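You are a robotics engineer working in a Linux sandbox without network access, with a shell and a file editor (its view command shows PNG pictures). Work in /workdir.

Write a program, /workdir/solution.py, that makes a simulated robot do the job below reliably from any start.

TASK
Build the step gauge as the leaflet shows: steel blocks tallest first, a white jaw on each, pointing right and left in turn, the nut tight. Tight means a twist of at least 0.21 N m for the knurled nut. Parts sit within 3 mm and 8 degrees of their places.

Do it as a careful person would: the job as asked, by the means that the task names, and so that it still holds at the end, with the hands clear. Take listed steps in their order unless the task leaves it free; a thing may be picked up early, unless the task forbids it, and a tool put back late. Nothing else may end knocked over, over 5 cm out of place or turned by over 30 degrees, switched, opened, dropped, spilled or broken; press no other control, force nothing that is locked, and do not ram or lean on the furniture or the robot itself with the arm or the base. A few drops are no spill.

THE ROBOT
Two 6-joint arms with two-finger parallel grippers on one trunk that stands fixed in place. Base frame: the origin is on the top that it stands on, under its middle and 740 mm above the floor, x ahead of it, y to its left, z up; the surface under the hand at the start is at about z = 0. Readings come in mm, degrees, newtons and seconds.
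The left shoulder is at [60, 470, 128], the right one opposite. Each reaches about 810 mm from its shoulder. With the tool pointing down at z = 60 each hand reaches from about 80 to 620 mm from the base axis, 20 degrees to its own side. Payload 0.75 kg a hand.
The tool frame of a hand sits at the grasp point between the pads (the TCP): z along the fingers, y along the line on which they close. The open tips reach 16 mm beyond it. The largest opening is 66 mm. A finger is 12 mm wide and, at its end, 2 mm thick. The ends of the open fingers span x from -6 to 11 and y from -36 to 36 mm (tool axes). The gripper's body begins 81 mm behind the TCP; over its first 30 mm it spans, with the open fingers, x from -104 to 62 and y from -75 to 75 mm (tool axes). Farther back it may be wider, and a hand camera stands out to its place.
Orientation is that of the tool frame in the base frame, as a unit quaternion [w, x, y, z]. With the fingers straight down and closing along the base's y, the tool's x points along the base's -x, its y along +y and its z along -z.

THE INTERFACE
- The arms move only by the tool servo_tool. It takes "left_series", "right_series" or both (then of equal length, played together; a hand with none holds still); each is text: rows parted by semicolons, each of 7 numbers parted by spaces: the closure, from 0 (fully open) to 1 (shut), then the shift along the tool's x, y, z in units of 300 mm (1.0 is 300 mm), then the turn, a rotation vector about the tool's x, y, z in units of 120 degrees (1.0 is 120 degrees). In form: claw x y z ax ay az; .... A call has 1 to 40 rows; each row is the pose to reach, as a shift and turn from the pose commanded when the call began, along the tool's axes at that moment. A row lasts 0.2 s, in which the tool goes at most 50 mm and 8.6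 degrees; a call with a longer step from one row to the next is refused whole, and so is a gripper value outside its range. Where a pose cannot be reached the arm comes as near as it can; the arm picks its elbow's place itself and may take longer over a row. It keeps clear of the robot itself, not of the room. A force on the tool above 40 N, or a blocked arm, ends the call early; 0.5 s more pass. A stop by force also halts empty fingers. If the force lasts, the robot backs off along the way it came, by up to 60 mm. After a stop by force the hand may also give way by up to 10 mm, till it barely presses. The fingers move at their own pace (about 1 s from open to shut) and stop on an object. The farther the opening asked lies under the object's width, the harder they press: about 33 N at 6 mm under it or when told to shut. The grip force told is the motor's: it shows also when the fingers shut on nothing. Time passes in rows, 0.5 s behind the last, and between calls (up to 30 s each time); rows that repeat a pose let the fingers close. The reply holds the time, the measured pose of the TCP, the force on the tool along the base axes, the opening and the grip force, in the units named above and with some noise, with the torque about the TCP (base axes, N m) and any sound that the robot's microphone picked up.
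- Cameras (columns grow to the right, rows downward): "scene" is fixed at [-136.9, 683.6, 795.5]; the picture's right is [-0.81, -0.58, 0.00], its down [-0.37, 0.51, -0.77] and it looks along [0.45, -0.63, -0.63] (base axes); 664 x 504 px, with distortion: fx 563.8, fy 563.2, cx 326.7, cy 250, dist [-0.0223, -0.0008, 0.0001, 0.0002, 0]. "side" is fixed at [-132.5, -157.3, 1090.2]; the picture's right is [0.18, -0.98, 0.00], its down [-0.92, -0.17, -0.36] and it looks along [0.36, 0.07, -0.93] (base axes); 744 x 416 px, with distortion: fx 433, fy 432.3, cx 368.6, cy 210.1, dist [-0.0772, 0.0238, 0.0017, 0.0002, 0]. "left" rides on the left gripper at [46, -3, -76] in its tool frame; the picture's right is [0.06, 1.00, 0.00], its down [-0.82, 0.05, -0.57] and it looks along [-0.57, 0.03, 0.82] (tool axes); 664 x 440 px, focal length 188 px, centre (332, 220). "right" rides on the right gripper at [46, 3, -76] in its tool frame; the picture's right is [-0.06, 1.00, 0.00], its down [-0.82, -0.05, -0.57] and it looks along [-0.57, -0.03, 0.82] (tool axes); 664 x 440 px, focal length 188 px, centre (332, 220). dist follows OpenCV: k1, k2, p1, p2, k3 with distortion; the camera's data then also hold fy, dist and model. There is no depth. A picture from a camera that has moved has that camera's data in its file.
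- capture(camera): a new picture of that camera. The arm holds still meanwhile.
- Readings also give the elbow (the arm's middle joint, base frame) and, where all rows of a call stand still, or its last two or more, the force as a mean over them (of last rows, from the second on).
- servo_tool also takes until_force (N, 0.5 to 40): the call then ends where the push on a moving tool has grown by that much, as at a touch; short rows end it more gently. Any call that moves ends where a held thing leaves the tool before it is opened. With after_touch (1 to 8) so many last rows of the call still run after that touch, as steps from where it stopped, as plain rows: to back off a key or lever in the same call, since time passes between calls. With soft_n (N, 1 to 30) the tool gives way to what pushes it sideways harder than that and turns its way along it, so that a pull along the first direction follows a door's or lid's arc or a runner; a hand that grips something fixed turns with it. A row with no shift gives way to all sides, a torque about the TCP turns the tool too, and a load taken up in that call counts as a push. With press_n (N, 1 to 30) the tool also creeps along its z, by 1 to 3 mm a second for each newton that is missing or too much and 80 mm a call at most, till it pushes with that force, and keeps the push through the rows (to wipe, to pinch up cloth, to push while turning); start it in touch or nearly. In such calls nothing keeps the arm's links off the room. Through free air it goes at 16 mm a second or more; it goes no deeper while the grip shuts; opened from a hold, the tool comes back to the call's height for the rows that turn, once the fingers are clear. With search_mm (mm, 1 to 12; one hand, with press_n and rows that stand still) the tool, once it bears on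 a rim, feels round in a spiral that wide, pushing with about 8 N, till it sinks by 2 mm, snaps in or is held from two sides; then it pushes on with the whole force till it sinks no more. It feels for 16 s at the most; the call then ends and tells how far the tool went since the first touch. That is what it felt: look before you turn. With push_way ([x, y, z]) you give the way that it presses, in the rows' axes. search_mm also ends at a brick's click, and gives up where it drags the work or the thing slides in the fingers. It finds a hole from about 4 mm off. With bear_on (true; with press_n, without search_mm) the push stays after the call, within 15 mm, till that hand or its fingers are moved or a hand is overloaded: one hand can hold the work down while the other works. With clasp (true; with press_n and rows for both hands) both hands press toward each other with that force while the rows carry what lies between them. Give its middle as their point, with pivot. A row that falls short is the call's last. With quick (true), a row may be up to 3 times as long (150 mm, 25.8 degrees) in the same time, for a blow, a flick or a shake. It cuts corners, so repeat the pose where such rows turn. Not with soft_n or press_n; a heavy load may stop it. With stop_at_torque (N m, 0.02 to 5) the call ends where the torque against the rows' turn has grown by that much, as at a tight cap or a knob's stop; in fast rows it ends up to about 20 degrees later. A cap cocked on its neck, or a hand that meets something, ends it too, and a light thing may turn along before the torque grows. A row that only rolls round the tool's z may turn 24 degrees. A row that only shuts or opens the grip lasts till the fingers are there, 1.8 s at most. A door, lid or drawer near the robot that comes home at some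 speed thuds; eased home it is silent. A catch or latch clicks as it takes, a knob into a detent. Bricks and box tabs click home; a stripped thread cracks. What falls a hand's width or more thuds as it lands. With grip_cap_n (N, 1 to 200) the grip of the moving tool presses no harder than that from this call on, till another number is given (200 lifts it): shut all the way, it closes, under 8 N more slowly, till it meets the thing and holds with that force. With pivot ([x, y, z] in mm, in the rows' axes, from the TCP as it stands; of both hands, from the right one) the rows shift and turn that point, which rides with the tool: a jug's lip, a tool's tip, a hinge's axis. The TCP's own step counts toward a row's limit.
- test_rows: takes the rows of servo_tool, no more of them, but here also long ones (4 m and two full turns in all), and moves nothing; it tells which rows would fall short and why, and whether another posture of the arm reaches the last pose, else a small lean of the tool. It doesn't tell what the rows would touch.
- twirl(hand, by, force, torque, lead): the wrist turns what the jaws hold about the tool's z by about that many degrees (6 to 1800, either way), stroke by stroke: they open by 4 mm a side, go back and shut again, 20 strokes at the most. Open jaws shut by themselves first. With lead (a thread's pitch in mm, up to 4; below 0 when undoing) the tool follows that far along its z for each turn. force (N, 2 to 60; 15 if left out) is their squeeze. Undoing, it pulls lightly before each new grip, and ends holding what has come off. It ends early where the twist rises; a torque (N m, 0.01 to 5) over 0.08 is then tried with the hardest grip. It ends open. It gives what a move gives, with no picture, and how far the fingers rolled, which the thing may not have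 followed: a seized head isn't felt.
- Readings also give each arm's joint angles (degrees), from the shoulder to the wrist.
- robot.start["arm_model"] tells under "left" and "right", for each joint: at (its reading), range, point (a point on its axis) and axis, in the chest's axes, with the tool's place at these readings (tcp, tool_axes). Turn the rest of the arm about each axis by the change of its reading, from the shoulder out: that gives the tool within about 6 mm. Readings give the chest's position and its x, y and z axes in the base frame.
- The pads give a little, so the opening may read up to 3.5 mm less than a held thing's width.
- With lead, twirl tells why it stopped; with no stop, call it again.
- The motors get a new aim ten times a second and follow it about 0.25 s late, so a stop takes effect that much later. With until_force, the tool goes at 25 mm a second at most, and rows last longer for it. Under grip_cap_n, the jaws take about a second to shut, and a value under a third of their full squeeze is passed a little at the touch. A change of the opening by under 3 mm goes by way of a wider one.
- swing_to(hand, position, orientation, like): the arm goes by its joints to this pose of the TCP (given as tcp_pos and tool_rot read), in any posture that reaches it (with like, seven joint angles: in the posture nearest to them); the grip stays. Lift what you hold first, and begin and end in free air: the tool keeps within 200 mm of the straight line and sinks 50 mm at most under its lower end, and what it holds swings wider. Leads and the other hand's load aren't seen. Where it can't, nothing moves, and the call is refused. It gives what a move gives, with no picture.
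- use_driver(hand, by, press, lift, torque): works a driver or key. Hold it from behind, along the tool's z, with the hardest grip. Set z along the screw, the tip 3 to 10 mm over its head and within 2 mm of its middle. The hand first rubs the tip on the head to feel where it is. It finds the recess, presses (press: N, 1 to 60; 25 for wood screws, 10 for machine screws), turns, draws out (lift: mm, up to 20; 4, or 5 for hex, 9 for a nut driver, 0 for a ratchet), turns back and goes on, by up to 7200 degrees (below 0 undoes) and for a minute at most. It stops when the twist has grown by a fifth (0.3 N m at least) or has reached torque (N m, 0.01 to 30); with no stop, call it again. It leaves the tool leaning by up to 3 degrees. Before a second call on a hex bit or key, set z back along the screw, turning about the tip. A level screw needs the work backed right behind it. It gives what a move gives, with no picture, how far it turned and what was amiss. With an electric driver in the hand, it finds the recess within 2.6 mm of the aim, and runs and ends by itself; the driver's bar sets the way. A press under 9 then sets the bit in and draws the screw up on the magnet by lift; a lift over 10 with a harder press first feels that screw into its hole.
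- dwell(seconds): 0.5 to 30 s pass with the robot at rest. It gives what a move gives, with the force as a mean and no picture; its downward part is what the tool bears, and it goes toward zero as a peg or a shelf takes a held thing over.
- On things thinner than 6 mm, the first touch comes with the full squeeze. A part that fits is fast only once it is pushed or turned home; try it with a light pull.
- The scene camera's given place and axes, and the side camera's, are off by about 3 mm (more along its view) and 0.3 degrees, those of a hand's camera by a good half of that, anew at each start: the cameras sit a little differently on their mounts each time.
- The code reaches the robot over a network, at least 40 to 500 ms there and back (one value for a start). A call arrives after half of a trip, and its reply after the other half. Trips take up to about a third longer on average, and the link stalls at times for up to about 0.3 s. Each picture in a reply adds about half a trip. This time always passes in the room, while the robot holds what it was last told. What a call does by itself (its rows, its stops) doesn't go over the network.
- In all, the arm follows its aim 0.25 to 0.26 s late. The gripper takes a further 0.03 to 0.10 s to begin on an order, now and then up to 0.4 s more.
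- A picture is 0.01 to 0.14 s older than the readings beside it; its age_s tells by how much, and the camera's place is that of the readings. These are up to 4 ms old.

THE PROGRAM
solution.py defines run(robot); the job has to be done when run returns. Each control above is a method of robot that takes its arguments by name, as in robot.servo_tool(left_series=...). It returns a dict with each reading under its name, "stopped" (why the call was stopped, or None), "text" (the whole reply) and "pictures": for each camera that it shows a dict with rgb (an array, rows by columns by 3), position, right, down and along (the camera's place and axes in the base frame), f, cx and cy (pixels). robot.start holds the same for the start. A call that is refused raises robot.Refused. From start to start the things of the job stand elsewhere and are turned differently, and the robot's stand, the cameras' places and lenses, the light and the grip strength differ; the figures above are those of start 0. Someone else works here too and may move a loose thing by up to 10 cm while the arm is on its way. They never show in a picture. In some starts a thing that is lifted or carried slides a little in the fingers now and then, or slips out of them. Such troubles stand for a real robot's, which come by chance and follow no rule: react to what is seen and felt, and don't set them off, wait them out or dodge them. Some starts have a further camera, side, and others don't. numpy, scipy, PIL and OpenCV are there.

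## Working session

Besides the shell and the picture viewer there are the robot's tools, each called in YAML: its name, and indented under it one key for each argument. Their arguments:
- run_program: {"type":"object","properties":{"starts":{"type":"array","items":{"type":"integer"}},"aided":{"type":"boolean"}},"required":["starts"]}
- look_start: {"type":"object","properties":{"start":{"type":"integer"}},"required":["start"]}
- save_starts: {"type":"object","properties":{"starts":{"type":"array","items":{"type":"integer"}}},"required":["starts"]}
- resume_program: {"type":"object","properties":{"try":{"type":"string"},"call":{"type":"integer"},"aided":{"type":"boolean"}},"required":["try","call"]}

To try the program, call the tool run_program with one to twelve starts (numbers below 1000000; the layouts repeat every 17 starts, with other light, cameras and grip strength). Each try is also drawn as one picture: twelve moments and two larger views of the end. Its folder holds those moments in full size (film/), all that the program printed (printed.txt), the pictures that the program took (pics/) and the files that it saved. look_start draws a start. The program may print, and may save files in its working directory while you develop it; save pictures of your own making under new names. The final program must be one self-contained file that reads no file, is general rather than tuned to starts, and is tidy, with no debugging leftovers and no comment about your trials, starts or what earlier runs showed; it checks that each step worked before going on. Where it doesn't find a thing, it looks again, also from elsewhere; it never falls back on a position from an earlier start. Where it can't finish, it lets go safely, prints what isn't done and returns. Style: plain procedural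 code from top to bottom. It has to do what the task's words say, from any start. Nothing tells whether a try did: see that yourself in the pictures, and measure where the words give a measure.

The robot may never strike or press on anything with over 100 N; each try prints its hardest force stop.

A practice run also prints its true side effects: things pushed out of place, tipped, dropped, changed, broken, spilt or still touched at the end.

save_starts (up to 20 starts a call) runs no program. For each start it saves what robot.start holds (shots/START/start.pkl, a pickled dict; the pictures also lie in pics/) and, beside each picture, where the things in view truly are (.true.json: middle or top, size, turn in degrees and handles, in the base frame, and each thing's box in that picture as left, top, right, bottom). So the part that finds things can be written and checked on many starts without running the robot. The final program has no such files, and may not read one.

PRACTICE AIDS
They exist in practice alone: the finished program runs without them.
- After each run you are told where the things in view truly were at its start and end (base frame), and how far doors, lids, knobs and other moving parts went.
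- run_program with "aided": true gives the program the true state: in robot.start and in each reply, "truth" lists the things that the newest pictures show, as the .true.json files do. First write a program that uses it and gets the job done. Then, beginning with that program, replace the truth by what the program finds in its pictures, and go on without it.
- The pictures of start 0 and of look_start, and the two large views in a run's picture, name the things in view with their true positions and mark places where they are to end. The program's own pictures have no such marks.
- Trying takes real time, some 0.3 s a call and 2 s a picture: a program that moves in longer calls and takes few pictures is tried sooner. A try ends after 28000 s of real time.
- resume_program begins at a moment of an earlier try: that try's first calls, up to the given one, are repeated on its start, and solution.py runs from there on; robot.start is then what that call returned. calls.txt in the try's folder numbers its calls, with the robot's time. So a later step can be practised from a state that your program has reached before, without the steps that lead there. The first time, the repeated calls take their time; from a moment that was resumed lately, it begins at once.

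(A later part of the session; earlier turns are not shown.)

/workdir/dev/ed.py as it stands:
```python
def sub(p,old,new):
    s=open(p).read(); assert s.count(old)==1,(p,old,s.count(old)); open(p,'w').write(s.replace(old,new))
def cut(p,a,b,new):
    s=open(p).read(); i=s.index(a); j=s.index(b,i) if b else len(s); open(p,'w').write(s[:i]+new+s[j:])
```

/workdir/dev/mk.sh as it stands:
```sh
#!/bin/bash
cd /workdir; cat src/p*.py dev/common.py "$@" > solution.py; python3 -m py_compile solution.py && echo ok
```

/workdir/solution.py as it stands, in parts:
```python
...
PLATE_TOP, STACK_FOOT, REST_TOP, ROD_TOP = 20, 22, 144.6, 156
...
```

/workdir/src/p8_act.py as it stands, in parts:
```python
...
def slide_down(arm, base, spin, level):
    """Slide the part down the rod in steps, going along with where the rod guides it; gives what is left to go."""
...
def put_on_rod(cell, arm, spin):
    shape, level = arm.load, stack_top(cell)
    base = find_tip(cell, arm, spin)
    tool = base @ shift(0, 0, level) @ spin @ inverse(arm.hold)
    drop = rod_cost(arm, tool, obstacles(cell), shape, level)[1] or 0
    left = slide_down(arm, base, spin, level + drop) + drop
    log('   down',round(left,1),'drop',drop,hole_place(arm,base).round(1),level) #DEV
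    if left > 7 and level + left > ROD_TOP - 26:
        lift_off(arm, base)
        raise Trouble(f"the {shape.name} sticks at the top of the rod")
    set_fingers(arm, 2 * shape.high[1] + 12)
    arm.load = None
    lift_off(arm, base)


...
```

```bash
cd /workdir && cat src/p7_grip.py src/p9_nut.py src/p9_z_job.py; cat dev/common.py; cat dev/brief.sh
```

```text
# ---------------------------------------------------------------- grips
# A grip is the tool's pose in the part's frame; the fingers close along the part's y.

LOWEST_HOVER = ROD_TOP + 8
STEEP = -0.55  # at the table, the fingers must point down by this much at least


def grip_at(along, up, lean, flip, pad=4):
    """The fingertips lie at (along, 0, up), and the hand leans toward the part's +x."""
    return shift(along, 0, up) @ about_y(lean) @ about_z(180 * flip) @ DOWN @ shift(-pad, 0, -15.3)


def grips_of(shape):
    """All grips for a shape, each with a cost."""
    if shape is NUT:
        standing = [(grip_at(0, 7, lean, 1, 1), abs(lean) * 2) for lean in (0, 20, -20, 35, -35)]
        fallen = ((-4, 9, 50), (-5, 12, 90), (-3, 11.5, 135))
        return standing + [(grip_at(*choice, flip), 60 + choice[2] / 3) for choice in fallen for flip in (1, 0)]
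    if shape is JAW:
        choices = [(21, 42, 0), (20, 52, 2), (23, 32, 4), (25, 22, 14), (34, 10, 26), (43, 0, 40), (47, -12, 55),
                   (36, 0, 32), (41, -6, 42), (22, 0, 24), (22, -25, 24), (8, 0, 24), (2, -20, 28)]
        return [(grip_at(along, 1.8 + 5.2 * abs(np.sin(np.radians(lean))) + rise, lean, flip), cost + 5 * rise)
                for along, lean, cost in choices for flip in (0, 1) for rise in (0, 2.5)]
    grips = []
    for lean, cost in ((30, 0), (18, 0), (44, 8), (53, 12), (62, 18), (0, 8), (80, 30)):
        for rise in (0, 10)[:1 + (shape.height > 20)]:
            up = 2.3 + 5.2 * np.sin(np.radians(lean)) + rise
            end_on = 4 + 14 * (10 < lean < 50)  # unflipped, the camera sees one face only and hardly any tilt
            grips += [(grip_at(-lean / 15, up, lean, flip), cost + rise + end_on * (1 - flip)) for flip in (0, 1)]
    return grips


def symmetries(shape):
    if shape is NUT:
        return [about_z(angle) for angle in range(0, 360, 20)]
    over = shift(0, 0, shape.height) @ about_x(180)
    spins = [np.eye(4)] if shape is JAW else [about_z(angle) for angle in range(0, 360, 90)]
    return spins + [over @ spin for spin in spins]


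def way_out(tool):
    """Straight up, as nearly as the plane between the fingers allows."""
    way = np.array([0, 0, 1]) - tool[2, 1] * tool[:3, 1]
    return way / norm(way)


def table_cost(arm, tool, things, shape):
    """Cost of gripping or releasing a part on the table with this pose, and the opening to use."""
    if tool[2, 2] > STEEP:
        return np.inf, None
    stops = [joints_for(arm, frame(way_out(tool) * rise) @ tool) for rise in (0, 12, 40)]
    reach = min(map(joint_room, stops))
    if reach < 3 or abs(stops[0][5] - stops[2][5]) > 90:
        return np.inf, None
    body = min(body_room(arm, joints, things) for joints in stops)
    if body < 6:
        return np.inf, None
    for gap, cost in ((9, 0), (6, 3), (3.5, 10)):
        opening = 2 * (shape.high[1] + gap)
        rooms = [distance(carry(tool_at(arm, joints), finger_points(wide)), things)
                 for joints, wide in ((stops[0], opening), (stops[0], 2 * shape.high[1]), (stops[1], opening))]
        if min(rooms) > 0.7:
            return cost + 40 / reach + 80 / body + 0.04 * max(0, lean_of(tool @ DOWN) - 30) ** 1.5, opening
    return np.inf, None


def rod_cost(arm, tool, things, shape, level):
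    """Cost of bringing a part down the rod to this tool pose, and how far above it the hand must let go."""
    top = joints_for(arm, shift(0, 0, LOWEST_HOVER - level) @ tool)
    if joint_room(top) < 3 or (shape is NUT and tool[2, 2] > -0.99):
        return np.inf, None
    for drop in range(0, 1 if shape is NUT else max(1, min(49, ROD_TOP - 25 - level)), 6):
        stops = [joints_for(arm, shift(0, 0, rise) @ tool) for rise in np.linspace(drop, max(drop, ROD_TOP - level), 4)]
        reach = min(map(joint_room, stops + [top]))
        if reach < 3 or abs(stops[0][5] - top[5]) > 90:
            continue
        body = min(body_room(arm, joints, things) for joints in stops)
        fingers = min(distance(carry(tool_at(arm, joints), finger_points(wide)), things)
                      for joints in stops for wide in (2 * shape.high[1], 2 * shape.high[1] + 12))
        if body > 5 and fingers > 0.7:
            return 80 / reach + 60 / body + 6 / fingers + 3 * drop + max(0, 45 - top[2]), drop
    return np.inf, None


def spins_of(cell, shape):
    """How a part is to be turned on the rod; the nut may come at any angle."""
    if shape is NUT:
        return symmetries(NUT)
    jaws = sum(part.shape is JAW for part in cell.built)
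    return [about_z(180 * jaws if shape is JAW else -90)]


def cheapest(options, count=1):
    return sorted((option for option in options if option.cost < np.inf), key=lambda option: option.cost)[:count]


def doubt(cell, arm, kind):
    return 12 * cell.failed.count((arm.name, kind))


def rod_options(cell, shape, things):
    """The arms and grips with which the next part can go onto the rod."""
    level, options = stack_top(cell), []
    for arm, (kind, (grip, cost)) in itertools.product(cell.arms, enumerate(grips_of(shape))):
        for spin in spins_of(cell, shape):
            more, drop = rod_cost(arm, cell.base.pose @ shift(0, 0, level) @ spin @ grip, things, shape, level)
            options.append(Record(arm=arm, kind=kind, grip=grip, spin=spin, drop=drop, more=more, cost=cost + more))
    best = {}
    for option in cheapest(options, None):
        best.setdefault((option.arm.name, option.kind), option)
    return best


def pick_options(cell, part):
    things, options = obstacles(cell, but=part), []
    for arm, (kind, (grip, cost)) in itertools.product(cell.arms, enumerate(grips_of(part.shape))):
        for symmetry in symmetries(part.shape):
            more, opening = table_cost(arm, part.pose @ symmetry @ grip, things, part.shape)
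            options.append(Record(part=part, arm=arm, kind=kind, grip=grip, symmetry=symmetry, opening=opening,
                                  cost=cost + more + doubt(cell, arm, kind)))
    return options


def stack_top(cell):
    return STACK_FOOT + int(sum(part.shape.height for part in cell.built))


def free_spots(part, things, base):
    """Roomy places on the table, those in reach of both hands and on the way to the base first."""
    spots = grid(np.arange(90, 421, 30), np.arange(-300, 301, 30), [0])
    rooms = np.min([gaps(spots, thing) for thing in things], 0)
    order = np.argsort(np.abs(spots[:, 1]) + 0.5 * norm(spots - (part.middle + base.middle) / 2) - 2 * np.minimum(rooms, 90))
    return spots[order][rooms[order] > norm(part.shape.high[:2] - part.shape.middle[:2]) + 12][:40]


def relay_plan(cell, part, picks, rods):
    """A free spot where one grip can set the part down and one that suits the rod can take it up.

    The part is stood upright if any of the grips can do that, else it is laid on its side."""
    shape, things, plans = part.shape, obstacles(cell, but=part), []
    puts, takes = {(pick.arm.name, pick.kind): pick for pick in picks[::-1]}, cheapest(rods.values(), 6)
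    rests = [np.eye(4), about_y(-90)][:1 if shape is JAW else 2]
    for rest in rests:
        fitting = cheapest((pick for pick in puts.values() if (rest @ pick.grip)[2, 2] < STEEP), 6)
        if rest[2, 2] < 0.5:
            takes += [Record(arm=arm, grip=grip, cost=cost + 60) for arm in cell.arms for grip, cost in grips_of(shape)
                      if max(grip[2, 2], (rest @ grip)[2, 2]) < STEEP]
        for spot in free_spots(part, things, cell.base):
            for angle in range(0, 360, 30):
                pose = resting(shape, about_z(angle) @ rest, spot)
                put = cheapest(Record(pick=pick, cost=pick.cost + table_cost(pick.arm, pose @ pick.grip, things, shape)[0])
                               for pick in fitting)
                if put:
                    costs = [rod.cost + table_cost(rod.arm, pose @ symmetry @ rod.grip, things, shape)[0]
                             for rod in takes for symmetry in symmetries(shape)]
                    plans.append(Record(pick=put[0].pick, spot=pose, rod=None, cost=put[0].cost + min(costs + [500])))
            if sum(plan.cost < 500 for plan in plans) > 8:
                break
        if plans:
            break
    return cheapest(plans)


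def plan_for(cell, parts):
    """How to get one of these like parts a step nearer: straight onto the rod, or by way of a spot on the table."""
    shape = parts[0].shape
    picks = cheapest((pick for part in parts for pick in pick_options(cell, part)), None)
    if not picks:
        raise Trouble(f"the {shape.name} cannot be gripped")
    handiest = picks[0].part
    rods = rod_options(cell, shape, obstacles(cell, but=handiest))
    if not rods:
        raise Trouble(f"no hand can put the {shape.name} on the rod")
    plans = cheapest(Record(pick=pick, rod=rods[pick.arm.name, pick.kind], spot=None,
                            cost=pick.cost + rods[pick.arm.name, pick.kind].more)
                     for pick in picks if (pick.arm.name, pick.kind) in rods)
    if not plans or plans[0].cost > cheapest(rods.values())[0].cost + 40:
        relays = relay_plan(cell, handiest, [pick for pick in picks if pick.part is handiest], rods)
        plans = plans if plans and (not relays or plans[0].cost < relays[0].cost + 5) else relays
    if not plans:
        raise Trouble(f"no way to bring the {shape.name} to the rod")
    return plans[0]


# ---------------------------------------------------------------- the nut

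TIGHT, ENOUGH = 0.33, 0.25  # N m at the wrist, aimed for and least: the 0.21 asked for, plus the wrist's friction
ROLL_END = 152
NUT_TOP = ROD_TOP + 15
NUT_SEAT = STACK_FOOT + sum(shape.height for shape in ORDER[:-1])


def roll_to(arm, angle):
    """Roll the wrist alone."""
    by = angle - arm.read[5]
    count = int(abs(by) / 22) + 1
    rows = [about_z(by * (k + 1) / count) for k in range(count)]
    send(arm, np.eye(4), rows + rows[-1:] * 2)
    arm.goal = arm.read


def turn_nut(arm, nut, by, **options):
    """Turn the held nut clockwise about its own axis."""
    tool, arm.goal = tool_now(arm), arm.read
    angles = np.linspace(0, by, int(abs(by) / 18) + 2)[1:]
    path = [joints_for(arm, turned(tool, (0, 0, -angle), nut[:3, 3])) for angle in angles]
    return follow(arm, path, free=False, **options)


def can_turn_on(arm, nut, least_width):
    """The wrist has room left, the nut isn't creeping out of the pads, and the hand isn't dragging the gauge."""
    drift = norm((tool_now(arm) @ arm.hold - nut)[:2, 3])
    return arm.read[5] < ROLL_END - 8 and arm.width > least_width and drift < 3


def run_down(arm, nut):
    """One stroke; True if the nut still runs freely."""
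    least_width = arm.width - 0.8
    while can_turn_on(arm, nut, least_width):
        if not turn_nut(arm, nut, min(76, ROLL_END - arm.read[5]), stop_at_torque=0.1):
            log('     stop J6 %.0f'%arm.read[5],arm.reply[arm.name+'_moment'][2],arm.reply['stopped']) #DEV
            return False
        log('     J6 %.0f'%arm.read[5],(tool_now(arm)@arm.hold-nut)[:3,3].round(1),arm.width,arm.reply[arm.name+'_moment'][2],arm.reply[arm.name+'_force']) #DEV
    return True


def draw_tight(arm, nut):
    """Turn on in small steps till the nut is tight or the pads slip round it; gives the highest twist of two in a row."""
    least_width, twists, best = arm.width - 1.5, [0], 0
    while best < TIGHT and len(twists) < 18 and sum(twist > 0.24 for twist in twists) < 7:
        if not can_turn_on(arm, nut, least_width):
            break
        turn_nut(arm, nut, 6)
        twists.append(arm.reply[arm.name + "_moment"][2])
        best = max(best, np.mean(twists[-2:]))
    log('   twists',np.array(twists[1:]),'J6 %.0f'%arm.read[5],(tool_now(arm)@arm.hold-nut)[:3,3].round(1),arm.width) #DEV
    turn_nut(arm, nut, -2)
    return best


def over_nut(arm, nut, height, roll=None):
    """The hand upright, with the middle of the pads over the nut and the fingertips at this height."""
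    tool = shift(*nut[:2, 3], 0) @ grip_at(0, height, 0, 1)
    roll = joints_now(arm)[5] if roll is None else roll
    return turned(tool, (0, 0, joints_for(arm, tool)[5] - roll), nut[:3, 3])


def let_go_of_nut(arm, nut):
    set_fingers(arm, 50)
    straight(arm, over_nut(arm, nut, NUT_TOP + 5), pace=8)


def sight_nut(arm, nut):
    """Roll back over the nut, with two pictures on the way; gives its pose, or None if it isn't there."""
    shots, steps = [], np.arange(-12, 12.1, 1.5)
    for angle in (90 - ROLL_END, -ROLL_END):
        roll_to(arm, angle)
        shots.append(look(arm))
    start, _ = scan(shots, NUT, nut, grid(steps, steps, range(-6, 7, 2)))
    pose, score = fit(shots, NUT, start, 0.5, 4, reaches=(4, 3, 2, 1.5, 1, 1))
    log('   nut %.2f'%score,(pose-nut)[:2,3].round(1),'z %.1f'%pose[2,3],'t',arm.reply['t']); [keep('nut',s,[(NUT,pose),(NUT,nut)]) for s in shots] #DEV
    return frame(pose[:3, 3]) if score > 0.5 else None


def take_hold_of_nut(arm, nut):
    """Gives the nut's pose, centred between the pads."""
    tool = over_nut(arm, nut, nut[2, 3] + 6)
    straight(arm, over_nut(arm, nut, NUT_TOP + 3), pace=8)
    straight(arm, tool, pace=6)
    settle(arm, tool, within=1.3)
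    set_fingers(arm, 0)
    arm.hold = inverse(tool_now(arm)) @ nut
    log('     hold',arm.hold[:3,3].round(1),arm.width) #DEV
    if not 23 < arm.width < 30:
        raise Trouble("the fingers have missed the nut")
    arm.hold[1, 3] = 0
    return tool_now(arm) @ arm.hold


def spin_for_roll(cell, arm, roll):
    """How to turn the held nut over the rod so that the wrist stands near this roll."""
    def cost(spin):
        tool = cell.base.pose @ shift(0, 0, ROD_TOP) @ spin @ inverse(arm.hold)
        return abs(joints_for(arm, tool)[5] - roll) + rod_cost(arm, tool, obstacles(cell), NUT, ROD_TOP)[0]

    return min(symmetries(NUT), key=cost)


def is_fast(arm):
    """Try the held thing with a light pull."""
    tool = tool_now(arm)
    straight(arm, shift(0, 0, 7) @ tool, pace=3)
    rise = (tool_now(arm) - tool)[2, 3]
    log('   pull %.1f'%rise,arm.reply[arm.name+'_force']) #DEV
    if rise < 3:
        straight(arm, tool, pace=4, free=False)
    return rise < 3


def start_nut(cell, arm):
    """Set the nut on the rod's tip and turn it till the thread has taken it."""
    for roll in (-100, -10, -55):
        base = find_tip(cell, arm, spin_for_roll(cell, arm, roll))
        nut = frame((tool_now(arm) @ arm.hold)[:3, 3])
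        run_down(arm, nut)
        if is_fast(arm):
            arm.load = None
            let_go_of_nut(arm, nut)
            return
        lift_off(arm, base)
    raise Trouble("the thread does not take the nut")


def work_nut(cell):
    """One stroke: look at the nut, take hold, run it down or draw it tight, and let go."""
    arm, nut = cell.placer, cell.built[-1]
    if norm((tool_now(arm) - over_nut(arm, nut.pose, NUT_TOP + 5))[:3, 3]) > 12:
        set_fingers(arm, 50)
        go(cell, arm, over_nut(arm, nut.pose, NUT_TOP + 5, 0))
    pose = sight_nut(arm, nut.pose)
    if pose is None:
        cell.built.pop()
        cell.unchecked, cell.twists = True, []
        raise Trouble("the nut is not to be seen from above")
    move_thing(nut, pose)
    pose = take_hold_of_nut(arm, pose)
    if (cell.twists or not run_down(arm, pose)) and pose[2, 3] < NUT_SEAT + 4.5:
        twist = draw_tight(arm, pose)
        if twist > 0.17:
            cell.twists.append(twist)
    let_go_of_nut(arm, pose)


# ---------------------------------------------------------------- the job

def map_table(cell):
    """Find the base, learn the arms' errors from it, then find all else."""
    shots = survey(cell)
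    find_leaflet(cell, shots)
    find_base(cell, shots)
    calibrate(cell)
    for shot in shots:
        place_shot(shot)
    for s in shots: keep('survey',s) #DEV
    find_leaflet(cell, shots)
    find_boards(cell, shots)
    cell.mapped = True
    take_stock(cell, shots)


def bring(cell, parts):
    """Take one of the parts to the rod, or to a spot from where it is handier."""
    plan = plan_for(cell, parts)
    arm = plan.pick.arm
    g=plan.pick.grip; log('PLAN t%d'%max(a.reply['t'] for a in cell.arms),parts[0].shape.name,plan.pick.part.middle.round(),arm.name,'lean',round(heading((-g[2,2],-g[0,2]))),'flip',int(g[0,0]>0),'cost %.0f'%plan.cost,'open',plan.pick.opening,'relay %s'%plan.spot[:2,3].round() if plan.rod is None else 'drop %d'%plan.rod.drop) #DEV
    cell.failed.append((arm.name, plan.pick.kind))
    pick_up(cell, plan.pick)
    cell.placer, cell.unchecked = arm, plan.rod is not None
    if plan.rod is None:
        put_down(cell, arm, plan.spot)
    elif arm.load is NUT:
        start_nut(cell, arm)
    else:
        put_on_rod(cell, arm, plan.rod.spin)
    cell.failed.pop()


def next_move(cell):
    shape = ORDER[len(cell.built)] if len(cell.built) < len(ORDER) else None
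    loaded = [arm for arm in cell.arms if arm.load is not None]
    parts = [part for part in cell.parts if part.shape is shape]
    if loaded:
        set_aside(cell, loaded[0])
    elif not cell.mapped:
        map_table(cell)
    elif shape is None:
        work_nut(cell)
    elif cell.unchecked:
        check_stack(cell, shape)
    elif not parts:
        take_stock(cell, survey(cell))
    else:
        bring(cell, parts)


def back_off(cell):
    """Raise each hand straight up from whatever it is near."""
    for arm in cell.arms:
        if arm.load is None and arm.opening < 30:
            set_fingers(arm, 40)
        tool = tool_now(arm)
        height = ROD_TOP + 50 if norm((tool - cell.base.pose)[:2, 3]) < 80 else 80
        if tool[2, 3] < height:
            straight(arm, shift(0, 0, height - tool[2, 3]) @ tool, pace=8, free=False)


def build(cell):
    """Work on till the nut is tight or the pads can give no more; after a setback, go on from how things stand."""
    moves_left = [20] * len(ORDER) + [36]
    while max(cell.twists, default=0) < TIGHT and len(cell.twists) < 3:
        moves_left[len(cell.built)] -= 1
        if min(moves_left) < 0:
            raise Trouble("no try gets any further")
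        try:
            next_move(cell)
        except (Trouble, cell.robot.Refused) as trouble:
            print(f"Trying again: {trouble}.")
            back_off(cell)


def clear_hands(cell):
    for arm in cell.arms:
        if arm.load is not None:
            set_aside(cell, arm)
        park(cell, arm)


def run(robot):
    cell = make_cell(robot)
    try:
        rise_home(cell)
        build(cell)
    except (Trouble, robot.Refused) as trouble:
        print(f"Stopped: {trouble}.")
    try:
        clear_hands(cell)
    except (Trouble, robot.Refused) as trouble:
        print(f"The hands are not back: {trouble}.")
    twist = max(cell.twists, default=0)
    if len(cell.built) < len(ORDER):
        print("Not put on: " + ", ".join(shape.name for shape in ORDER[len(cell.built):]) + ".")
    elif twist < ENOUGH:
        print(f"The nut may not be tight: the wrist felt only {twist:.2f} N m.")
    else:
        print(f"The step gauge is built; the wrist felt {twist:.2f} N m at the nut.")
    log('END t%d cpu %d'%(max(a.reply['t'] for a in cell.arms),time.process_time()),'MB',__import__('resource').getrusage(0).ru_maxrss//1024) #DEV

# ---- dev helpers
import pickle, time, os
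np.set_printoptions(precision=2,suppress=True,linewidth=170)
def bare_arm(a): return Record(**{k:v for k,v in vars(a).items() if k not in('robot','reply')})
def bare(s):
    d={k:v for k,v in vars(s).items() if k not in('tone','light','edge_maps','arm','materials')}
    d['rgb']=cv2.imencode('.png',s.rgb)[1]
    if hasattr(s,'arm'): d['arm']=bare_arm(s.arm)
    return d
def truth_all(rep):
    return {(t['name'],tuple(t['centre'])):t for t in rep.get('truth',[])}
def true_of(rep,name):
    return [t for t in rep['truth'] if t['name']==name]
SHOTS=[]
import builtins
def log(*a):
    with open('log.txt','a') as f: builtins.print(*a,file=f)
def print(*a): log(*a); builtins.print(*a)
def keep(label,s,items=()):
    with open('shots.pkl','ab') as f: pickle.dump((label,bare(s),[(sh.name,p) for sh,p in items]),f)
SEEN=set()
#!/bin/bash
# brief.sh RUN [width] [extra exclude]
for f in /workdir/runs/$1*/log.txt; do echo "== $(basename $(dirname $f))"; grep -v "^   hold\|^    slide\|^      hole\|^      flat\|^   base\|  stroke True\|at grip\|tip at${3:+\|$3}" $f | sed 's/np.float64//g; s/array//g; s/  */ /g; s/\[ /[/g' | cut -c1-${2:-110}; done
```

```bash
cd /workdir && python3 - <<'E'
exec(open('dev/ed.py').read())
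p='src/p8_act.py'
sub(p,"""    left = slide_down(arm, base, spin, level + drop) + drop
""","""    left = slide_down(arm, base, spin, level + drop)
""")
sub(p,"""    if left > 7 and level + left > ROD_TOP - 26:
""","""    if left > 7 and level + drop + left > ROD_TOP - 26:
""")
E
dev/mk.sh; cp solution.py dev/full_046.py; ls runs | tail -5; df -h /workdir | tail -1; free -m
```

```text
ok
043_start97
043_start98
043_start99
044_start92
045_start85
/dev/vda        252G  5.8G   76G   8% /
               total        used        free      shared  buff/cache   available
Mem:            3984         372        3625          13         221        3612
Swap:              0           0           0
```

run_program:
  starts: [102,103,104,105,106,107,108,109,110,111]

```text
start 102: the program ran to its end; ended at 1756 s after 709 calls; force stops 0; side effects: none; picture: runs/046_start102/film.png
truly, at the start (base frame, mm): step gauge base middle [249.0, -37.0, 78.0], turned -7.0 degrees; thirty millimetre block middle [367.0, 75.0, 27.0], turned 154.0 degrees; ceramic jaw middle [173.0, -325.0, 5.0], turned -32.0 degrees; twenty-four millimetre block middle [158.0, 200.0, 12.0], turned -124.0 degrees; ceramic jaw middle [215.0, -188.0, 21.0], turned 85.0 degrees; eighteen millimetre block middle [368.0, 168.0, 21.0], turned 152.0 degrees; ceramic jaw middle [379.0, -325.0, 5.0], turned -138.0 degrees; twelve millimetre block middle [125.0, 5.0, 6.0], turned -142.0 degrees; ceramic jaw middle [357.0, -179.0, 17.0], turned -26.0 degrees; knurled nut middle [246.0, -401.0, 9.0], turned -143.0 degrees; jaw board middle [256.0, -177.0, 8.0], turned -84.0 degrees; block board middle [353.0, 146.0, 6.0], turned -83.0 degrees; step gauge leaflet middle [564.0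, -121.0, 133.0], turned -91.0 degrees
truly, at the end (base frame, mm): step gauge base middle [249.0, -37.0, 78.0], turned -7.0 degrees; thirty millimetre block middle [250.0, -37.0, 37.0], turned 173.0 degrees; ceramic jaw middle [271.0, -39.0, 57.0], turned -6.0 degrees; twenty-four millimetre block middle [249.0, -37.0, 74.0], turned -99.0 degrees; ceramic jaw middle [228.0, -34.0, 91.0], turned 173.0 degrees; eighteen millimetre block middle [250.0, -37.0, 105.0], turned 173.0 degrees; ceramic jaw middle [271.0, -40.0, 119.0], turned -8.0 degrees; twelve millimetre block middle [249.0, -37.0, 130.0], turned 172.0 degrees; ceramic jaw middle [228.0, -33.0, 141.0], turned 171.0 degrees; knurled nut middle [249.0, -37.0, 155.0], turned 159.0 degrees; jaw board middle [256.0, -177.0, 8.0], turned -84.0 degrees; block board middle [353.0, 146.0, 6.0], turned -83.0 degrees
The step gauge is built; the wrist felt 0.35 N m at the nut.

start 103: the program ran to its end; ended at 1935 s after 776 calls; force stops 0; side effects: none; picture: runs/046_start103/film.png
truly, at the start (base frame, mm): step gauge base middle [192.0, 52.0, 78.0], turned -148.0 degrees; thirty millimetre block middle [410.0, 155.0, 27.0], turned -130.0 degrees; ceramic jaw middle [200.0, -163.0, 5.0], turned -15.0 degrees; twenty-four millimetre block middle [252.0, 280.0, 12.0], turned -98.0 degrees; ceramic jaw middle [291.0, -75.0, 5.0], turned -12.0 degrees; eighteen millimetre block middle [401.0, 231.0, 21.0], turned 116.0 degrees; ceramic jaw middle [379.0, -64.0, 5.0], turned 158.0 degrees; twelve millimetre block middle [253.0, 152.0, 6.0], turned 43.0 degrees; ceramic jaw middle [451.0, -138.0, 16.0], turned 116.0 degrees; knurled nut middle [433.0, -291.0, 9.0], turned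 -15.0 degrees; jaw board middle [356.0, -177.0, 8.0], turned -94.0 degrees; block board middle [367.0, 226.0, 6.0], turned -93.0 degrees; step gauge leaflet middle [605.0, 17.0, 133.0], turned -87.0 degrees
truly, at the end (base frame, mm): step gauge base middle [193.0, 51.0, 78.0], turned -149.0 degrees; thirty millimetre block middle [193.0, 50.0, 37.0], turned 120.0 degrees; ceramic jaw middle [212.0, 61.0, 141.0], turned 27.0 degrees; twenty-four millimetre block middle [193.0, 51.0, 74.0], turned 29.0 degrees; ceramic jaw middle [174.0, 40.0, 119.0], turned -149.0 degrees; eighteen millimetre block middle [193.0, 51.0, 105.0], turned 30.0 degrees; ceramic jaw middle [174.0, 40.0, 57.0], turned -151.0 degrees; twelve millimetre block middle [193.0, 51.0, 130.0], turned 120.0 degrees; ceramic jaw middle [212.0, 61.0, 91.0], turned 29.0 degrees; knurled nut middle [193.0, 51.0, 155.0], turned -93.0 degrees; block board middle [367.0, 226.0, 6.0], turned -93.0 degrees; jaw board middle [354.0, -178.0, 8.0], turned -94.0 degrees
Trying again: the 24 mm block is not where it was.
The step gauge is built; the wrist felt 0.37 N m at the nut.

start 104: the program ran to its end; ended at 2020 s after 795 calls; force stops 0; side effects: none; picture: runs/046_start104/film.png
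truly, at the start (base frame, mm): step gauge base middle [236.0, 18.0, 78.0], turned 22.0 degrees; thirty millimetre block middle [327.0, 240.0, 27.0], turned -78.0 degrees; ceramic jaw middle [131.0, -238.0, 17.0], turned 30.0 degrees; twenty-four millimetre block middle [141.0, 309.0, 12.0], turned -129.0 degrees; ceramic jaw middle [159.0, -101.0, 9.0], turned -117.0 degrees; eighteen millimetre block middle [328.0, 306.0, 21.0], turned 59.0 degrees; ceramic jaw middle [268.0, -158.0, 18.0], turned -155.0 degrees; twelve millimetre block middle [92.0, 148.0, 6.0], turned -174.0 degrees; ceramic jaw middle [400.0, -237.0, 5.0], turned 125.0 degrees; knurled nut middle [26.0, -229.0, 9.0], turned -179.0 degrees; block board middle [284.0, 263.0, 6.0], turned -72.0 degrees; jaw board middle [170.0, -189.0, 8.0], turned -83.0 degrees
truly, at the end (base frame, mm): step gauge base middle [236.0, 19.0, 78.0], turned 22.0 degrees; thirty millimetre block middle [236.0, 19.0, 37.0], turned -68.0 degrees; ceramic jaw middle [257.0, 26.0, 57.0], turned 21.0 degrees; twenty-four millimetre block middle [236.0, 19.0, 74.0], turned 112.0 degrees; ceramic jaw middle [216.0, 11.0, 91.0], turned -159.0 degrees; eighteen millimetre block middle [236.0, 19.0, 105.0], turned -159.0 degrees; ceramic jaw middle [216.0, 12.0, 141.0], turned -162.0 degrees; twelve millimetre block middle [236.0, 19.0, 130.0], turned -160.0 degrees; ceramic jaw middle [257.0, 26.0, 119.0], turned 20.0 degrees; knurled nut middle [236.0, 19.0, 155.0], turned 14.0 degrees; block board middle [284.0, 263.0, 6.0], turned -72.0 degrees; jaw board middle [170.0, -189.0, 8.0], turned -83.0 degrees
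The step gauge is built; the wrist felt 0.34 N m at the nut.

start 105: the program ran to its end; ended at 1906 s after 723 calls; force stops 3, the hardest at 46 N; side effects: none; picture: runs/046_start105/film.png
truly, at the start (base frame, mm): step gauge base middle [112.0, 134.0, 78.0], turned -97.0 degrees; thirty millimetre block middle [365.0, 212.0, 15.0], turned 91.0 degrees; ceramic jaw middle [205.0, -49.0, 15.0], turned 93.0 degrees; twenty-four millimetre block middle [315.0, 371.0, 24.0], turned -66.0 degrees; ceramic jaw middle [295.0, -23.0, 16.0], turned -120.0 degrees; eighteen millimetre block middle [322.0, 316.0, 21.0], turned -2.0 degrees; ceramic jaw middle [325.0, -152.0, 9.0], turned -27.0 degrees; twelve millimetre block middle [421.0, 234.0, 6.0], turned 120.0 degrees; ceramic jaw middle [376.0, -30.0, 14.0], turned -144.0 degrees; knurled nut middle [203.0, -276.0, 9.0], turned -39.0 degrees; jaw board middle [309.0, -72.0, 8.0], turned -101.0 degrees; step gauge leaflet middle [621.0, 65.0, 133.0], turned -80.0 degrees; block board middle [334.0, 364.0, 6.0], turned -117.0 degrees
truly, at the end (base frame, mm): step gauge base middle [116.0, 132.0, 78.0], turned -100.0 degrees; thirty millimetre block middle [116.0, 132.0, 37.0], turned 79.0 degrees; ceramic jaw middle [120.0, 153.0, 141.0], turned 78.0 degrees; twenty-four millimetre block middle [116.0, 132.0, 74.0], turned 80.0 degrees; ceramic jaw middle [111.0, 110.0, 119.0], turned -101.0 degrees; eighteen millimetre block middle [116.0, 132.0, 105.0], turned -101.0 degrees; ceramic jaw middle [112.0, 110.0, 57.0], turned -101.0 degrees; twelve millimetre block middle [116.0, 132.0, 130.0], turned 78.0 degrees; ceramic jaw middle [120.0, 153.0, 91.0], turned 79.0 degrees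; knurled nut middle [116.0, 132.0, 155.0], turned -102.0 degrees; block board middle [334.0, 364.0, 6.0], turned -117.0 degrees
Trying again: the jaw sticks at the top of the rod.
The step gauge is built; the wrist felt 0.39 N m at the nut.

start 106: the program ran to its end; ended at 2054 s after 760 calls; force stops 0; side effects: none; picture: runs/046_start106/film.png
truly, at the start (base frame, mm): step gauge base middle [151.0, 50.0, 78.0], turned 45.0 degrees; thirty millimetre block middle [321.0, 170.0, 15.0], turned -81.0 degrees; ceramic jaw middle [248.0, -251.0, 15.0], turned 83.0 degrees; twenty-four millimetre block middle [159.0, 262.0, 12.0], turned 152.0 degrees; ceramic jaw middle [261.0, -82.0, 5.0], turned 144.0 degrees; eighteen millimetre block middle [330.0, 368.0, 12.0], turned 167.0 degrees; ceramic jaw middle [357.0, -193.0, 21.0], turned -85.0 degrees; twelve millimetre block middle [282.0, 59.0, 6.0], turned 127.0 degrees; ceramic jaw middle [384.0, -74.0, 5.0], turned 47.0 degrees; knurled nut middle [370.0, -322.0, 9.0], turned 89.0 degrees; step gauge leaflet middle [577.0, -48.0, 133.0], turned -90.0 degrees; jaw board middle [332.0, -195.0, 8.0], turned -85.0 degrees; block board middle [291.0, 275.0, 6.0], turned -106.0 degrees
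truly, at the end (base frame, mm): step gauge base middle [154.0, 47.0, 78.0], turned 42.0 degrees; thirty millimetre block middle [154.0, 47.0, 37.0], turned -46.0 degrees; ceramic jaw middle [170.0, 61.0, 119.0], turned 41.0 degrees; twenty-four millimetre block middle [154.0, 48.0, 74.0], turned -139.0 degrees; ceramic jaw middle [170.0, 62.0, 57.0], turned 43.0 degrees; eighteen millimetre block middle [154.0, 47.0, 105.0], turned 132.0 degrees; ceramic jaw middle [138.0, 33.0, 91.0], turned -138.0 degrees; twelve millimetre block middle [154.0, 47.0, 130.0], turned 131.0 degrees; ceramic jaw middle [137.0, 34.0, 141.0], turned -142.0 degrees; knurled nut middle [154.0, 47.0, 155.0], turned -117.0 degrees; block board middle [291.0, 275.0, 6.0], turned -106.0 degrees; jaw board middle [332.0, -195.0, 8.0], turned -85.0 degrees
The step gauge is built; the wrist felt 0.33 N m at the nut.

start 107: the program ran to its end; ended at 1950 s after 768 calls; force stops 0; side effects: none; picture: runs/046_start107/film.png
truly, at the start (base frame, mm): step gauge base middle [265.0, 110.0, 78.0], turned 96.0 degrees; thirty millimetre block middle [434.0, 304.0, 12.0], turned -174.0 degrees; ceramic jaw middle [189.0, -52.0, 9.0], turned 154.0 degrees; twenty-four millimetre block middle [203.0, 313.0, 12.0], turned 8.0 degrees; ceramic jaw middle [260.0, -28.0, 5.0], turned -80.0 degrees; eighteen millimetre block middle [302.0, 389.0, 21.0], turned -97.0 degrees; ceramic jaw middle [366.0, -74.0, 14.0], turned -66.0 degrees; twelve millimetre block middle [195.0, 260.0, 6.0], turned 144.0 degrees; ceramic jaw middle [388.0, -208.0, 10.0], turned 125.0 degrees; knurled nut middle [153.0, -149.0, 9.0], turned 129.0 degrees; jaw board middle [300.0, -130.0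, 8.0], turned -90.0 degrees; step gauge leaflet middle [551.0, 69.0, 133.0], turned -90.0 degrees; block board middle [322.0, 345.0, 6.0], turned -83.0 degrees
truly, at the end (base frame, mm): step gauge base middle [265.0, 110.0, 78.0], turned 96.0 degrees; thirty millimetre block middle [265.0, 111.0, 37.0], turned -175.0 degrees; ceramic jaw middle [263.0, 132.0, 57.0], turned 95.0 degrees; twenty-four millimetre block middle [265.0, 110.0, 74.0], turned 5.0 degrees; ceramic jaw middle [267.0, 89.0, 141.0], turned -86.0 degrees; eighteen millimetre block middle [265.0, 111.0, 105.0], turned -175.0 degrees; ceramic jaw middle [264.0, 132.0, 119.0], turned 94.0 degrees; twelve millimetre block middle [265.0, 110.0, 130.0], turned -86.0 degrees; ceramic jaw middle [267.0, 89.0, 91.0], turned -85.0 degrees; knurled nut middle [265.0, 110.0, 155.0], turned 178.0 degrees; block board middle [322.0, 345.0, 6.0], turned -83.0 degrees; jaw board middle [300.0, -130.0, 8.0], turned -90.0 degrees
The step gauge is built; the wrist felt 0.35 N m at the nut.

start 108: the program ran to its end; ended at 976 s after 365 calls; force stops 0; side effects: none; picture: runs/046_start108/film.png
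truly, at the start (base frame, mm): step gauge base middle [211.0, -17.0, 78.0], turned -59.0 degrees; thirty millimetre block middle [315.0, 135.0, 15.0], turned 133.0 degrees; ceramic jaw middle [271.0, -231.0, 17.0], turned 161.0 degrees; twenty-four millimetre block middle [151.0, 203.0, 24.0], turned -131.0 degrees; ceramic jaw middle [349.0, -149.0, 5.0], turned 155.0 degrees; eighteen millimetre block middle [410.0, 318.0, 9.0], turned 114.0 degrees; ceramic jaw middle [409.0, -264.0, 20.0], turned -50.0 degrees; twelve millimetre block middle [213.0, 202.0, 18.0], turned 155.0 degrees; ceramic jaw middle [444.0, -141.0, 5.0], turned 174.0 degrees; knurled nut middle [113.0, -157.0, 9.0], turned -87.0 degrees; jaw board middle [350.0, -230.0, 8.0], turned -90.0 degrees; block board middle [223.0, 184.0, 6.0], turned -58.0 degrees
truly, at the end (base frame, mm): step gauge base middle [211.0, -17.0, 78.0], turned -59.0 degrees; thirty millimetre block middle [211.0, -18.0, 37.0], turned -149.0 degrees; ceramic jaw middle [271.0, -231.0, 17.0], turned 161.0 degrees; twenty-four millimetre block middle [211.0, -17.0, 74.0], turned -149.0 degrees; ceramic jaw middle [223.0, -36.0, 57.0], turned -58.0 degrees; eighteen millimetre block middle [410.0, 318.0, 9.0], turned 114.0 degrees; ceramic jaw middle [200.0, 1.0, 90.0], turned 120.0 degrees; twelve millimetre block middle [226.0, 146.0, 18.0], turned 154.0 degrees; ceramic jaw middle [444.0, -141.0, 5.0], turned 174.0 degrees; knurled nut middle [113.0, -157.0, 9.0], turned -87.0 degrees; jaw board middle [350.0, -230.0, 8.0], turned -90.0 degrees; block board middle [223.0, 184.0, 6.0], turned -57.0 degrees
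Trying again: the 18 mm block cannot be gripped.
Trying again: the 18 mm block cannot be gripped.
Trying again: the 18 mm block cannot be gripped.
Trying again: the 18 mm block cannot be gripped.
Trying again: the 18 mm block cannot be gripped.
Trying again: the 18 mm block cannot be gripped.
Trying again: the 18 mm block cannot be gripped.
Trying again: the 18 mm block cannot be gripped.
Trying again: the 18 mm block cannot be gripped.
Trying again: the 18 mm block cannot be gripped.
Trying again: the 18 mm block cannot be gripped.
Trying again: the 18 mm block cannot be gripped.
Trying again: the 18 mm block cannot be gripped.
Trying again: the 18 mm block cannot be gripped.
Trying again: the 18 mm block cannot be gripped.
Trying again: the 18 mm block cannot be gripped.
Trying again: the 18 mm block cannot be gripped.
Trying again: the 18 mm block cannot be gripped.
Trying again: the 18 mm block cannot be gripped.
Trying again: the 18 mm block cannot be gripped.
Stopped: no try gets any further.
Not put on: 18 mm block, jaw, 12 mm block, jaw, nut.

start 109: the program ran to its end; ended at 1546 s after 674 calls; force stops 0; side effects: none; picture: runs/046_start109/film.png
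truly, at the start (base frame, mm): step gauge base middle [274.0, 139.0, 78.0], turned 77.0 degrees; thirty millimetre block middle [347.0, 286.0, 27.0], turned 127.0 degrees; ceramic jaw middle [176.0, -110.0, 14.0], turned -170.0 degrees; twenty-four millimetre block middle [183.0, 378.0, 12.0], turned 82.0 degrees; ceramic jaw middle [261.0, -36.0, 5.0], turned -122.0 degrees; eighteen millimetre block middle [304.0, 434.0, 9.0], turned 1.0 degrees; ceramic jaw middle [357.0, -34.0, 5.0], turned 21.0 degrees; twelve millimetre block middle [65.0, 240.0, 6.0], turned -65.0 degrees; ceramic jaw middle [395.0, -131.0, 13.0], turned -11.0 degrees; knurled nut middle [349.0, -232.0, 9.0], turned -145.0 degrees; jaw board middle [300.0, -130.0, 8.0], turned -90.0 degrees; step gauge leaflet middle [550.0, 153.0, 133.0], turned -85.0 degrees; block board middle [288.0, 330.0, 6.0], turned -92.0 degrees
truly, at the end (base frame, mm): step gauge base middle [274.0, 140.0, 78.0], turned 76.0 degrees; thirty millimetre block middle [274.0, 139.0, 37.0], turned -105.0 degrees; ceramic jaw middle [269.0, 119.0, 91.0], turned -105.0 degrees; twenty-four millimetre block middle [274.0, 139.0, 74.0], turned 166.0 degrees; ceramic jaw middle [280.0, 160.0, 57.0], turned 76.0 degrees; eighteen millimetre block middle [274.0, 140.0, 105.0], turned 76.0 degrees; ceramic jaw middle [281.0, 160.0, 119.0], turned 74.0 degrees; twelve millimetre block middle [274.0, 139.0, 130.0], turned 76.0 degrees; ceramic jaw middle [268.0, 119.0, 141.0], turned -107.0 degrees; knurled nut middle [274.0, 140.0, 155.0], turned 103.0 degrees; block board middle [288.0, 330.0, 6.0], turned -92.0 degrees; step gauge leaflet middle [550.0, 153.0, 133.0], turned -85.0 degrees; jaw board middle [300.0,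 -130.0, 8.0], turned -90.0 degrees
The step gauge is built; the wrist felt 0.33 N m at the nut.

start 110: the program ran to its end; ended at 1851 s after 803 calls; force stops 0; side effects: none; picture: runs/046_start110/film.png
truly, at the start (base frame, mm): step gauge base middle [149.0, 83.0, 78.0], turned -60.0 degrees; thirty millimetre block middle [333.0, 261.0, 15.0], turned -121.0 degrees; ceramic jaw middle [140.0, -237.0, 15.0], turned 58.0 degrees; twenty-four millimetre block middle [205.0, 415.0, 24.0], turned 85.0 degrees; ceramic jaw middle [263.0, -250.0, 5.0], turned 55.0 degrees; eighteen millimetre block middle [289.0, 350.0, 12.0], turned 166.0 degrees; ceramic jaw middle [294.0, -41.0, 5.0], turned 12.0 degrees; twelve millimetre block middle [280.0, 190.0, 6.0], turned 55.0 degrees; ceramic jaw middle [375.0, -51.0, 5.0], turned 87.0 degrees; knurled nut middle [223.0, -287.0, 9.0], turned -139.0 degrees; jaw board middle [229.0, -172.0, 8.0], turned -62.0 degrees; step gauge leaflet middle [543.0, 130.0, 133.0], turned -94.0 degrees; block board middle [195.0, 352.0, 6.0], turned -90.0 degrees
truly, at the end (base frame, mm): step gauge base middle [150.0, 83.0, 78.0], turned -60.0 degrees; thirty millimetre block middle [150.0, 83.0, 37.0], turned -150.0 degrees; ceramic jaw middle [160.0, 64.0, 57.0], turned -60.0 degrees; twenty-four millimetre block middle [149.0, 83.0, 74.0], turned -60.0 degrees; ceramic jaw middle [139.0, 102.0, 141.0], turned 117.0 degrees; eighteen millimetre block middle [150.0, 83.0, 105.0], turned 29.0 degrees; ceramic jaw middle [160.0, 64.0, 119.0], turned -60.0 degrees; twelve millimetre block middle [150.0, 83.0, 130.0], turned 29.0 degrees; ceramic jaw middle [139.0, 102.0, 91.0], turned 120.0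 degrees; knurled nut middle [150.0, 83.0, 155.0], turned 131.0 degrees; block board middle [198.0, 354.0, 6.0], turned -90.0 degrees; jaw board middle [229.0, -172.0, 8.0], turned -62.0 degrees; step gauge leaflet middle [543.0, 130.0, 133.0], turned -94.0 degrees
The step gauge is built; the wrist felt 0.33 N m at the nut.

start 111: the program ran to its end; ended at 1820 s after 749 calls; force stops 0; side effects: none; picture: runs/046_start111/film.png
truly, at the start (base frame, mm): step gauge base middle [314.0, 107.0, 78.0], turned -158.0 degrees; thirty millimetre block middle [327.0, 219.0, 15.0], turned -8.0 degrees; ceramic jaw middle [96.0, -70.0, 15.0], turned 1.0 degrees; twenty-four millimetre block middle [203.0, 406.0, 24.0], turned 6.0 degrees; ceramic jaw middle [268.0, -219.0, 5.0], turned 151.0 degrees; eighteen millimetre block middle [314.0, 433.0, 21.0], turned 84.0 degrees; ceramic jaw middle [241.0, -74.0, 21.0], turned 153.0 degrees; twelve millimetre block middle [243.0, 295.0, 18.0], turned -76.0 degrees; ceramic jaw middle [370.0, -46.0, 5.0], turned 175.0 degrees; knurled nut middle [188.0, -175.0, 9.0], turned 67.0 degrees; step gauge leaflet middle [561.0, 190.0, 133.0], turned -81.0 degrees; jaw board middle [202.0, -75.0, 8.0], turned -87.0 degrees; block board middle [268.0, 365.0, 6.0], turned -77.0 degrees
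truly, at the end (base frame, mm): step gauge base middle [314.0, 106.0, 78.0], turned -158.0 degrees; thirty millimetre block middle [314.0, 106.0, 37.0], turned 21.0 degrees; ceramic jaw middle [294.0, 99.0, 119.0], turned -159.0 degrees; twenty-four millimetre block middle [315.0, 107.0, 74.0], turned -158.0 degrees; ceramic jaw middle [335.0, 114.0, 141.0], turned 19.0 degrees; eighteen millimetre block middle [314.0, 106.0, 105.0], turned -69.0 degrees; ceramic jaw middle [294.0, 98.0, 57.0], turned -158.0 degrees; twelve millimetre block middle [314.0, 106.0, 130.0], turned 20.0 degrees; ceramic jaw middle [335.0, 114.0, 91.0], turned 20.0 degrees; knurled nut middle [314.0, 106.0, 155.0], turned 14.0 degrees; block board middle [267.0, 365.0, 6.0], turned -77.0 degrees; step gauge leaflet middle [561.0, 190.0, 133.0], turned -81.0 degrees
The step gauge is built; the wrist felt 0.29 N m at the nut.
```

```bash
cd /workdir && dev/brief.sh 046_start108 150 | head -70; echo; grep -n "STOP\|TEXT\|Trying" runs/046_start105/log.txt | cut -c1-260
```

```text
== 046_start108
leaflet 0.70 [591. 9.] [599. 10.] -93
base 1.20 [144, 287] [0.81 0.8 0.77 0.58 0.45 0.49]
cal [0.74 0.8 0.7 0.8 0.77 0.89 0.86 0.88 0.84 0.87]
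 miss [0.7 0.6 1.1 0.8 1.1 2.5 1.6 1.6 2.5 2.3] moved [7.42 5.95] [-1.2 0. 0.3 4.4 -1.1 1.2] [1.2 0. -0.4 -1.9 -1.9 1.7]
leaflet 0.85 [621. 18.] [617. 16.] -95
jaw board 1.71 0.81
block board 1.76 0.85
 patch 0.99 [444. -138.] [('jaw', 132, (0.88))] (([450., -138., 6.]), 175, 0)
 patch 0.97 [417. -261.] [('jaw', 123, (0.82))] (([416., -262., 21.]), -50, 17)
 patch 0.95 [276. -228.] [('jaw', 129, (0.84))] (([277., -230., 17.]), 161, 10)
 patch 0.92 [354. -144.] [('jaw', 124, (0.85))] (([354., -147., 6.]), 155, 0)
 nut [(104, (0.81), 1), (50, (0.59), 175), (40, (0.49), 86), (31, (0.46), 93)]
 patch 0.91 [117. -156.] [('nut', 104, (0.81))] (([118., -157., 9.]), 0, 1)
 patch 0.78 [315. 138.] [('30 ', 62, (0.63)), ('24 ', 47, (0.62)), ('18 ', 19, (0.41)), ('12 ', 21, (0.43))] (([317., 138., 14.]), 43, 1)
 patch 0.75 [216. 207.] [('30 ', 3, (0.31)), ('24 ', 14, (0.37)), ('18 ', 16, (0.39)), ('12 ', 56, (0.62))] (([216., 205., 17.]), 65, 1)
 patch 0.75 [414. 321.] [('30 ', -8, (0.27)), ('24 ', 4, (0.32)), ('18 ', 45, (0.55)), ('12 ', 20, (0.43))] (([412., 322., 6.]), 24, 1)
 patch 0.75 [153. 204.] [('30 ', 40, (0.49)), ('24 ', 71, (0.66)), ('18 ', 37, (0.54)), ('12 ', 20, (0.41))] (([154., 207., 23.]), 50, 178)
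PLAN t552 30 mm block [317. 138. 14.] left lean 30 flip 1 cost 47 open 42 drop 0
 sight 0.85 [-0.4 -0.1 1.5] [-0.2 -0.7 0.3]
 aim [0 0] above [-0.6 -0.1 159.2]
 depth 2 [-0.1 0.1 156.6] [-0.2 -0.2 155.4] [-0.2, 3.9, -4.8]
 depth 5 [0.1 -0.4 153.5] [-0. -0.3 161.7] [-1.1, 9.2, -4.3]
 depth 8 [1.2 -0. 156. ] [0.3 0.2 155.2] [-0.8, 8.4, -4.1]
 aim [0 0] above [0.2 1.3 157.5]
 depth 2 [0.2 -0. 154.1] [0.1 -0.5 153.9] [0.0, -2.0, -0.8]
 depth 5 [0.2 0.3 153.1] [0.2 0.3 148.7] [0.6, -5.3, -0.7]
 unjam [-0.2 0.3 133.5] [1.4, 7.4, -6.0] [0.08 0.14]
 down -0.1 drop 0 [0.1 0.8 21.9] 22
 signs [23. 21.]
PLAN t690 jaw [354. -147. 6.] right lean 42 flip 1 cost 11 open 42 drop 0
 sight 0.86 [-0.4 0.4 0.5] [-0.2 -0.5 0.3]
 aim [0 0] above [0.2 -0.4 158.8]
 depth 2 [0.9 -0.3 154. ] [0.7 -0.9 154.2] [-0.6, 0.8, -1.8]
 depth 5 [0.2 0. 153.3] [0.1 0. 151.4] [3.4, 4.9, -1.4]
 depth 8 [0. -0.3 149.4] [-0.1 -0.3 149.4] [2.5, 3.6, -1.0]
 down 1.4 drop 0 [0.1 0.9 53.4] 52
 signs [15. 14.]
PLAN t790 24 mm block [154. 207. 23.] left lean 18 flip 1 cost 17 open 42 drop 0
 sight 0.85 [-0.6 -1.1 -0.4] [0.2 0.4 -1. ]
 aim [0 0] above [-0.7 -0.4 161. ]
 depth 2 [0.1 -0.1 153.1] [0. 0.6 152.9] [1.3, -6.7, 0.8]
 depth 5 [0.5 0.4 150.6] [0.5 0.4 150.7] [2.2, -9.5, 2.1]
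 down 1.1 drop 0 [0. -0. 63.1] 62
 signs [21. 20.]
PLAN t874 jaw [416. -262. 21.] right lean 10 flip 1 cost 38 open 42 drop 0
 sight 0.90 [0.8 0.1 1.5] [0.3 0.3 0. ]
 aim [0 0] above [-0.9 -0.5 158.8]
 depth 2 [-0.2 -0.4 153.6] [-0. 0. 149.1] [2.9, 11.3, 0.9]
 down 1.1 drop 0 [-0.2 -0.7 87.1] 86
 signs [34. 33.]
Trying again: the 18 mm block cannot be gripped.
Trying again: the 18 mm block cannot be gripped.
Trying again: the 18 mm block cannot be gripped.
Trying again: the 18 mm block cannot be gripped.
Trying again: the 18 mm block cannot be gripped.
Trying again: the 18 mm block cannot be gripped.
Trying again: the 18 mm block cannot be gripped.
Trying again: the 18 mm block cannot be gripped.
Trying again: the 18 mm block cannot be gripped.
Trying again: the 18 mm block cannot be gripped.
Trying again: the 18 mm block cannot be gripped.
Trying again: the 18 mm block cannot be gripped.
Trying again: the 18 mm block cannot be gripped.
Trying again: the 18 mm block cannot be gripped.
Trying again: the 18 mm block cannot be gripped.
Trying again: the 18 mm block cannot be gripped.
Trying again: the 18 mm block cannot be gripped.
Trying again: the 18 mm block cannot be gripped.
Trying again: the 18 mm block cannot be gripped.

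94:Trying again: the jaw sticks at the top of the rod.
172:TEXT 1126.8 ['stops so far: 1, the hardest at 42 N', 'stopped in row 5 (left hand): the force on the tool passed its limit at 42 N (the readings are from after the stop); the commanded pose is now the measured one']
173:STOP left 1126.8 stopped in row 5 (left hand): the force on the tool passed its limit at 42 N (the readings are from after the stop); the commanded pose is now the measured one [118.0, 173.0, 116.5] [-80.   2. 111.   2.  80.  10.] [0.0, -0.5, 0.6]
177:TEXT 1137.2 ['stops so far: 2, the hardest at 46 N', 'stopped in row 4 (left hand): the force on the tool passed its limit at 46 N (the readings are from after the stop); the commanded pose is now the measured one']
178:STOP left 1137.2 stopped in row 4 (left hand): the force on the tool passed its limit at 46 N (the readings are from after the stop); the commanded pose is now the measured one [118.7, 174.6, 119.3] [-80.   4. 108.   2.  85.   8.] [0.1, 1.0, 0.1]
182:TEXT 1147.5 ['stops so far: 3, the hardest at 46 N', 'stopped in row 5 (left hand): the force on the tool passed its limit at 45 N (the readings are from after the stop); the commanded pose is now the measured one']
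183:STOP left 1147.5 stopped in row 5 (left hand): the force on the tool passed its limit at 45 N (the readings are from after the stop); the commanded pose is now the measured one [119.6, 174.9, 119.7] [-80.   5. 107.   2.  86.  10.] [-0.6, 2.6, 1.0]
337:TEXT 1872.9 ['stopped in row 7 (left hand): the torque grew by the amount asked; the commanded pose is now the measured one']
```

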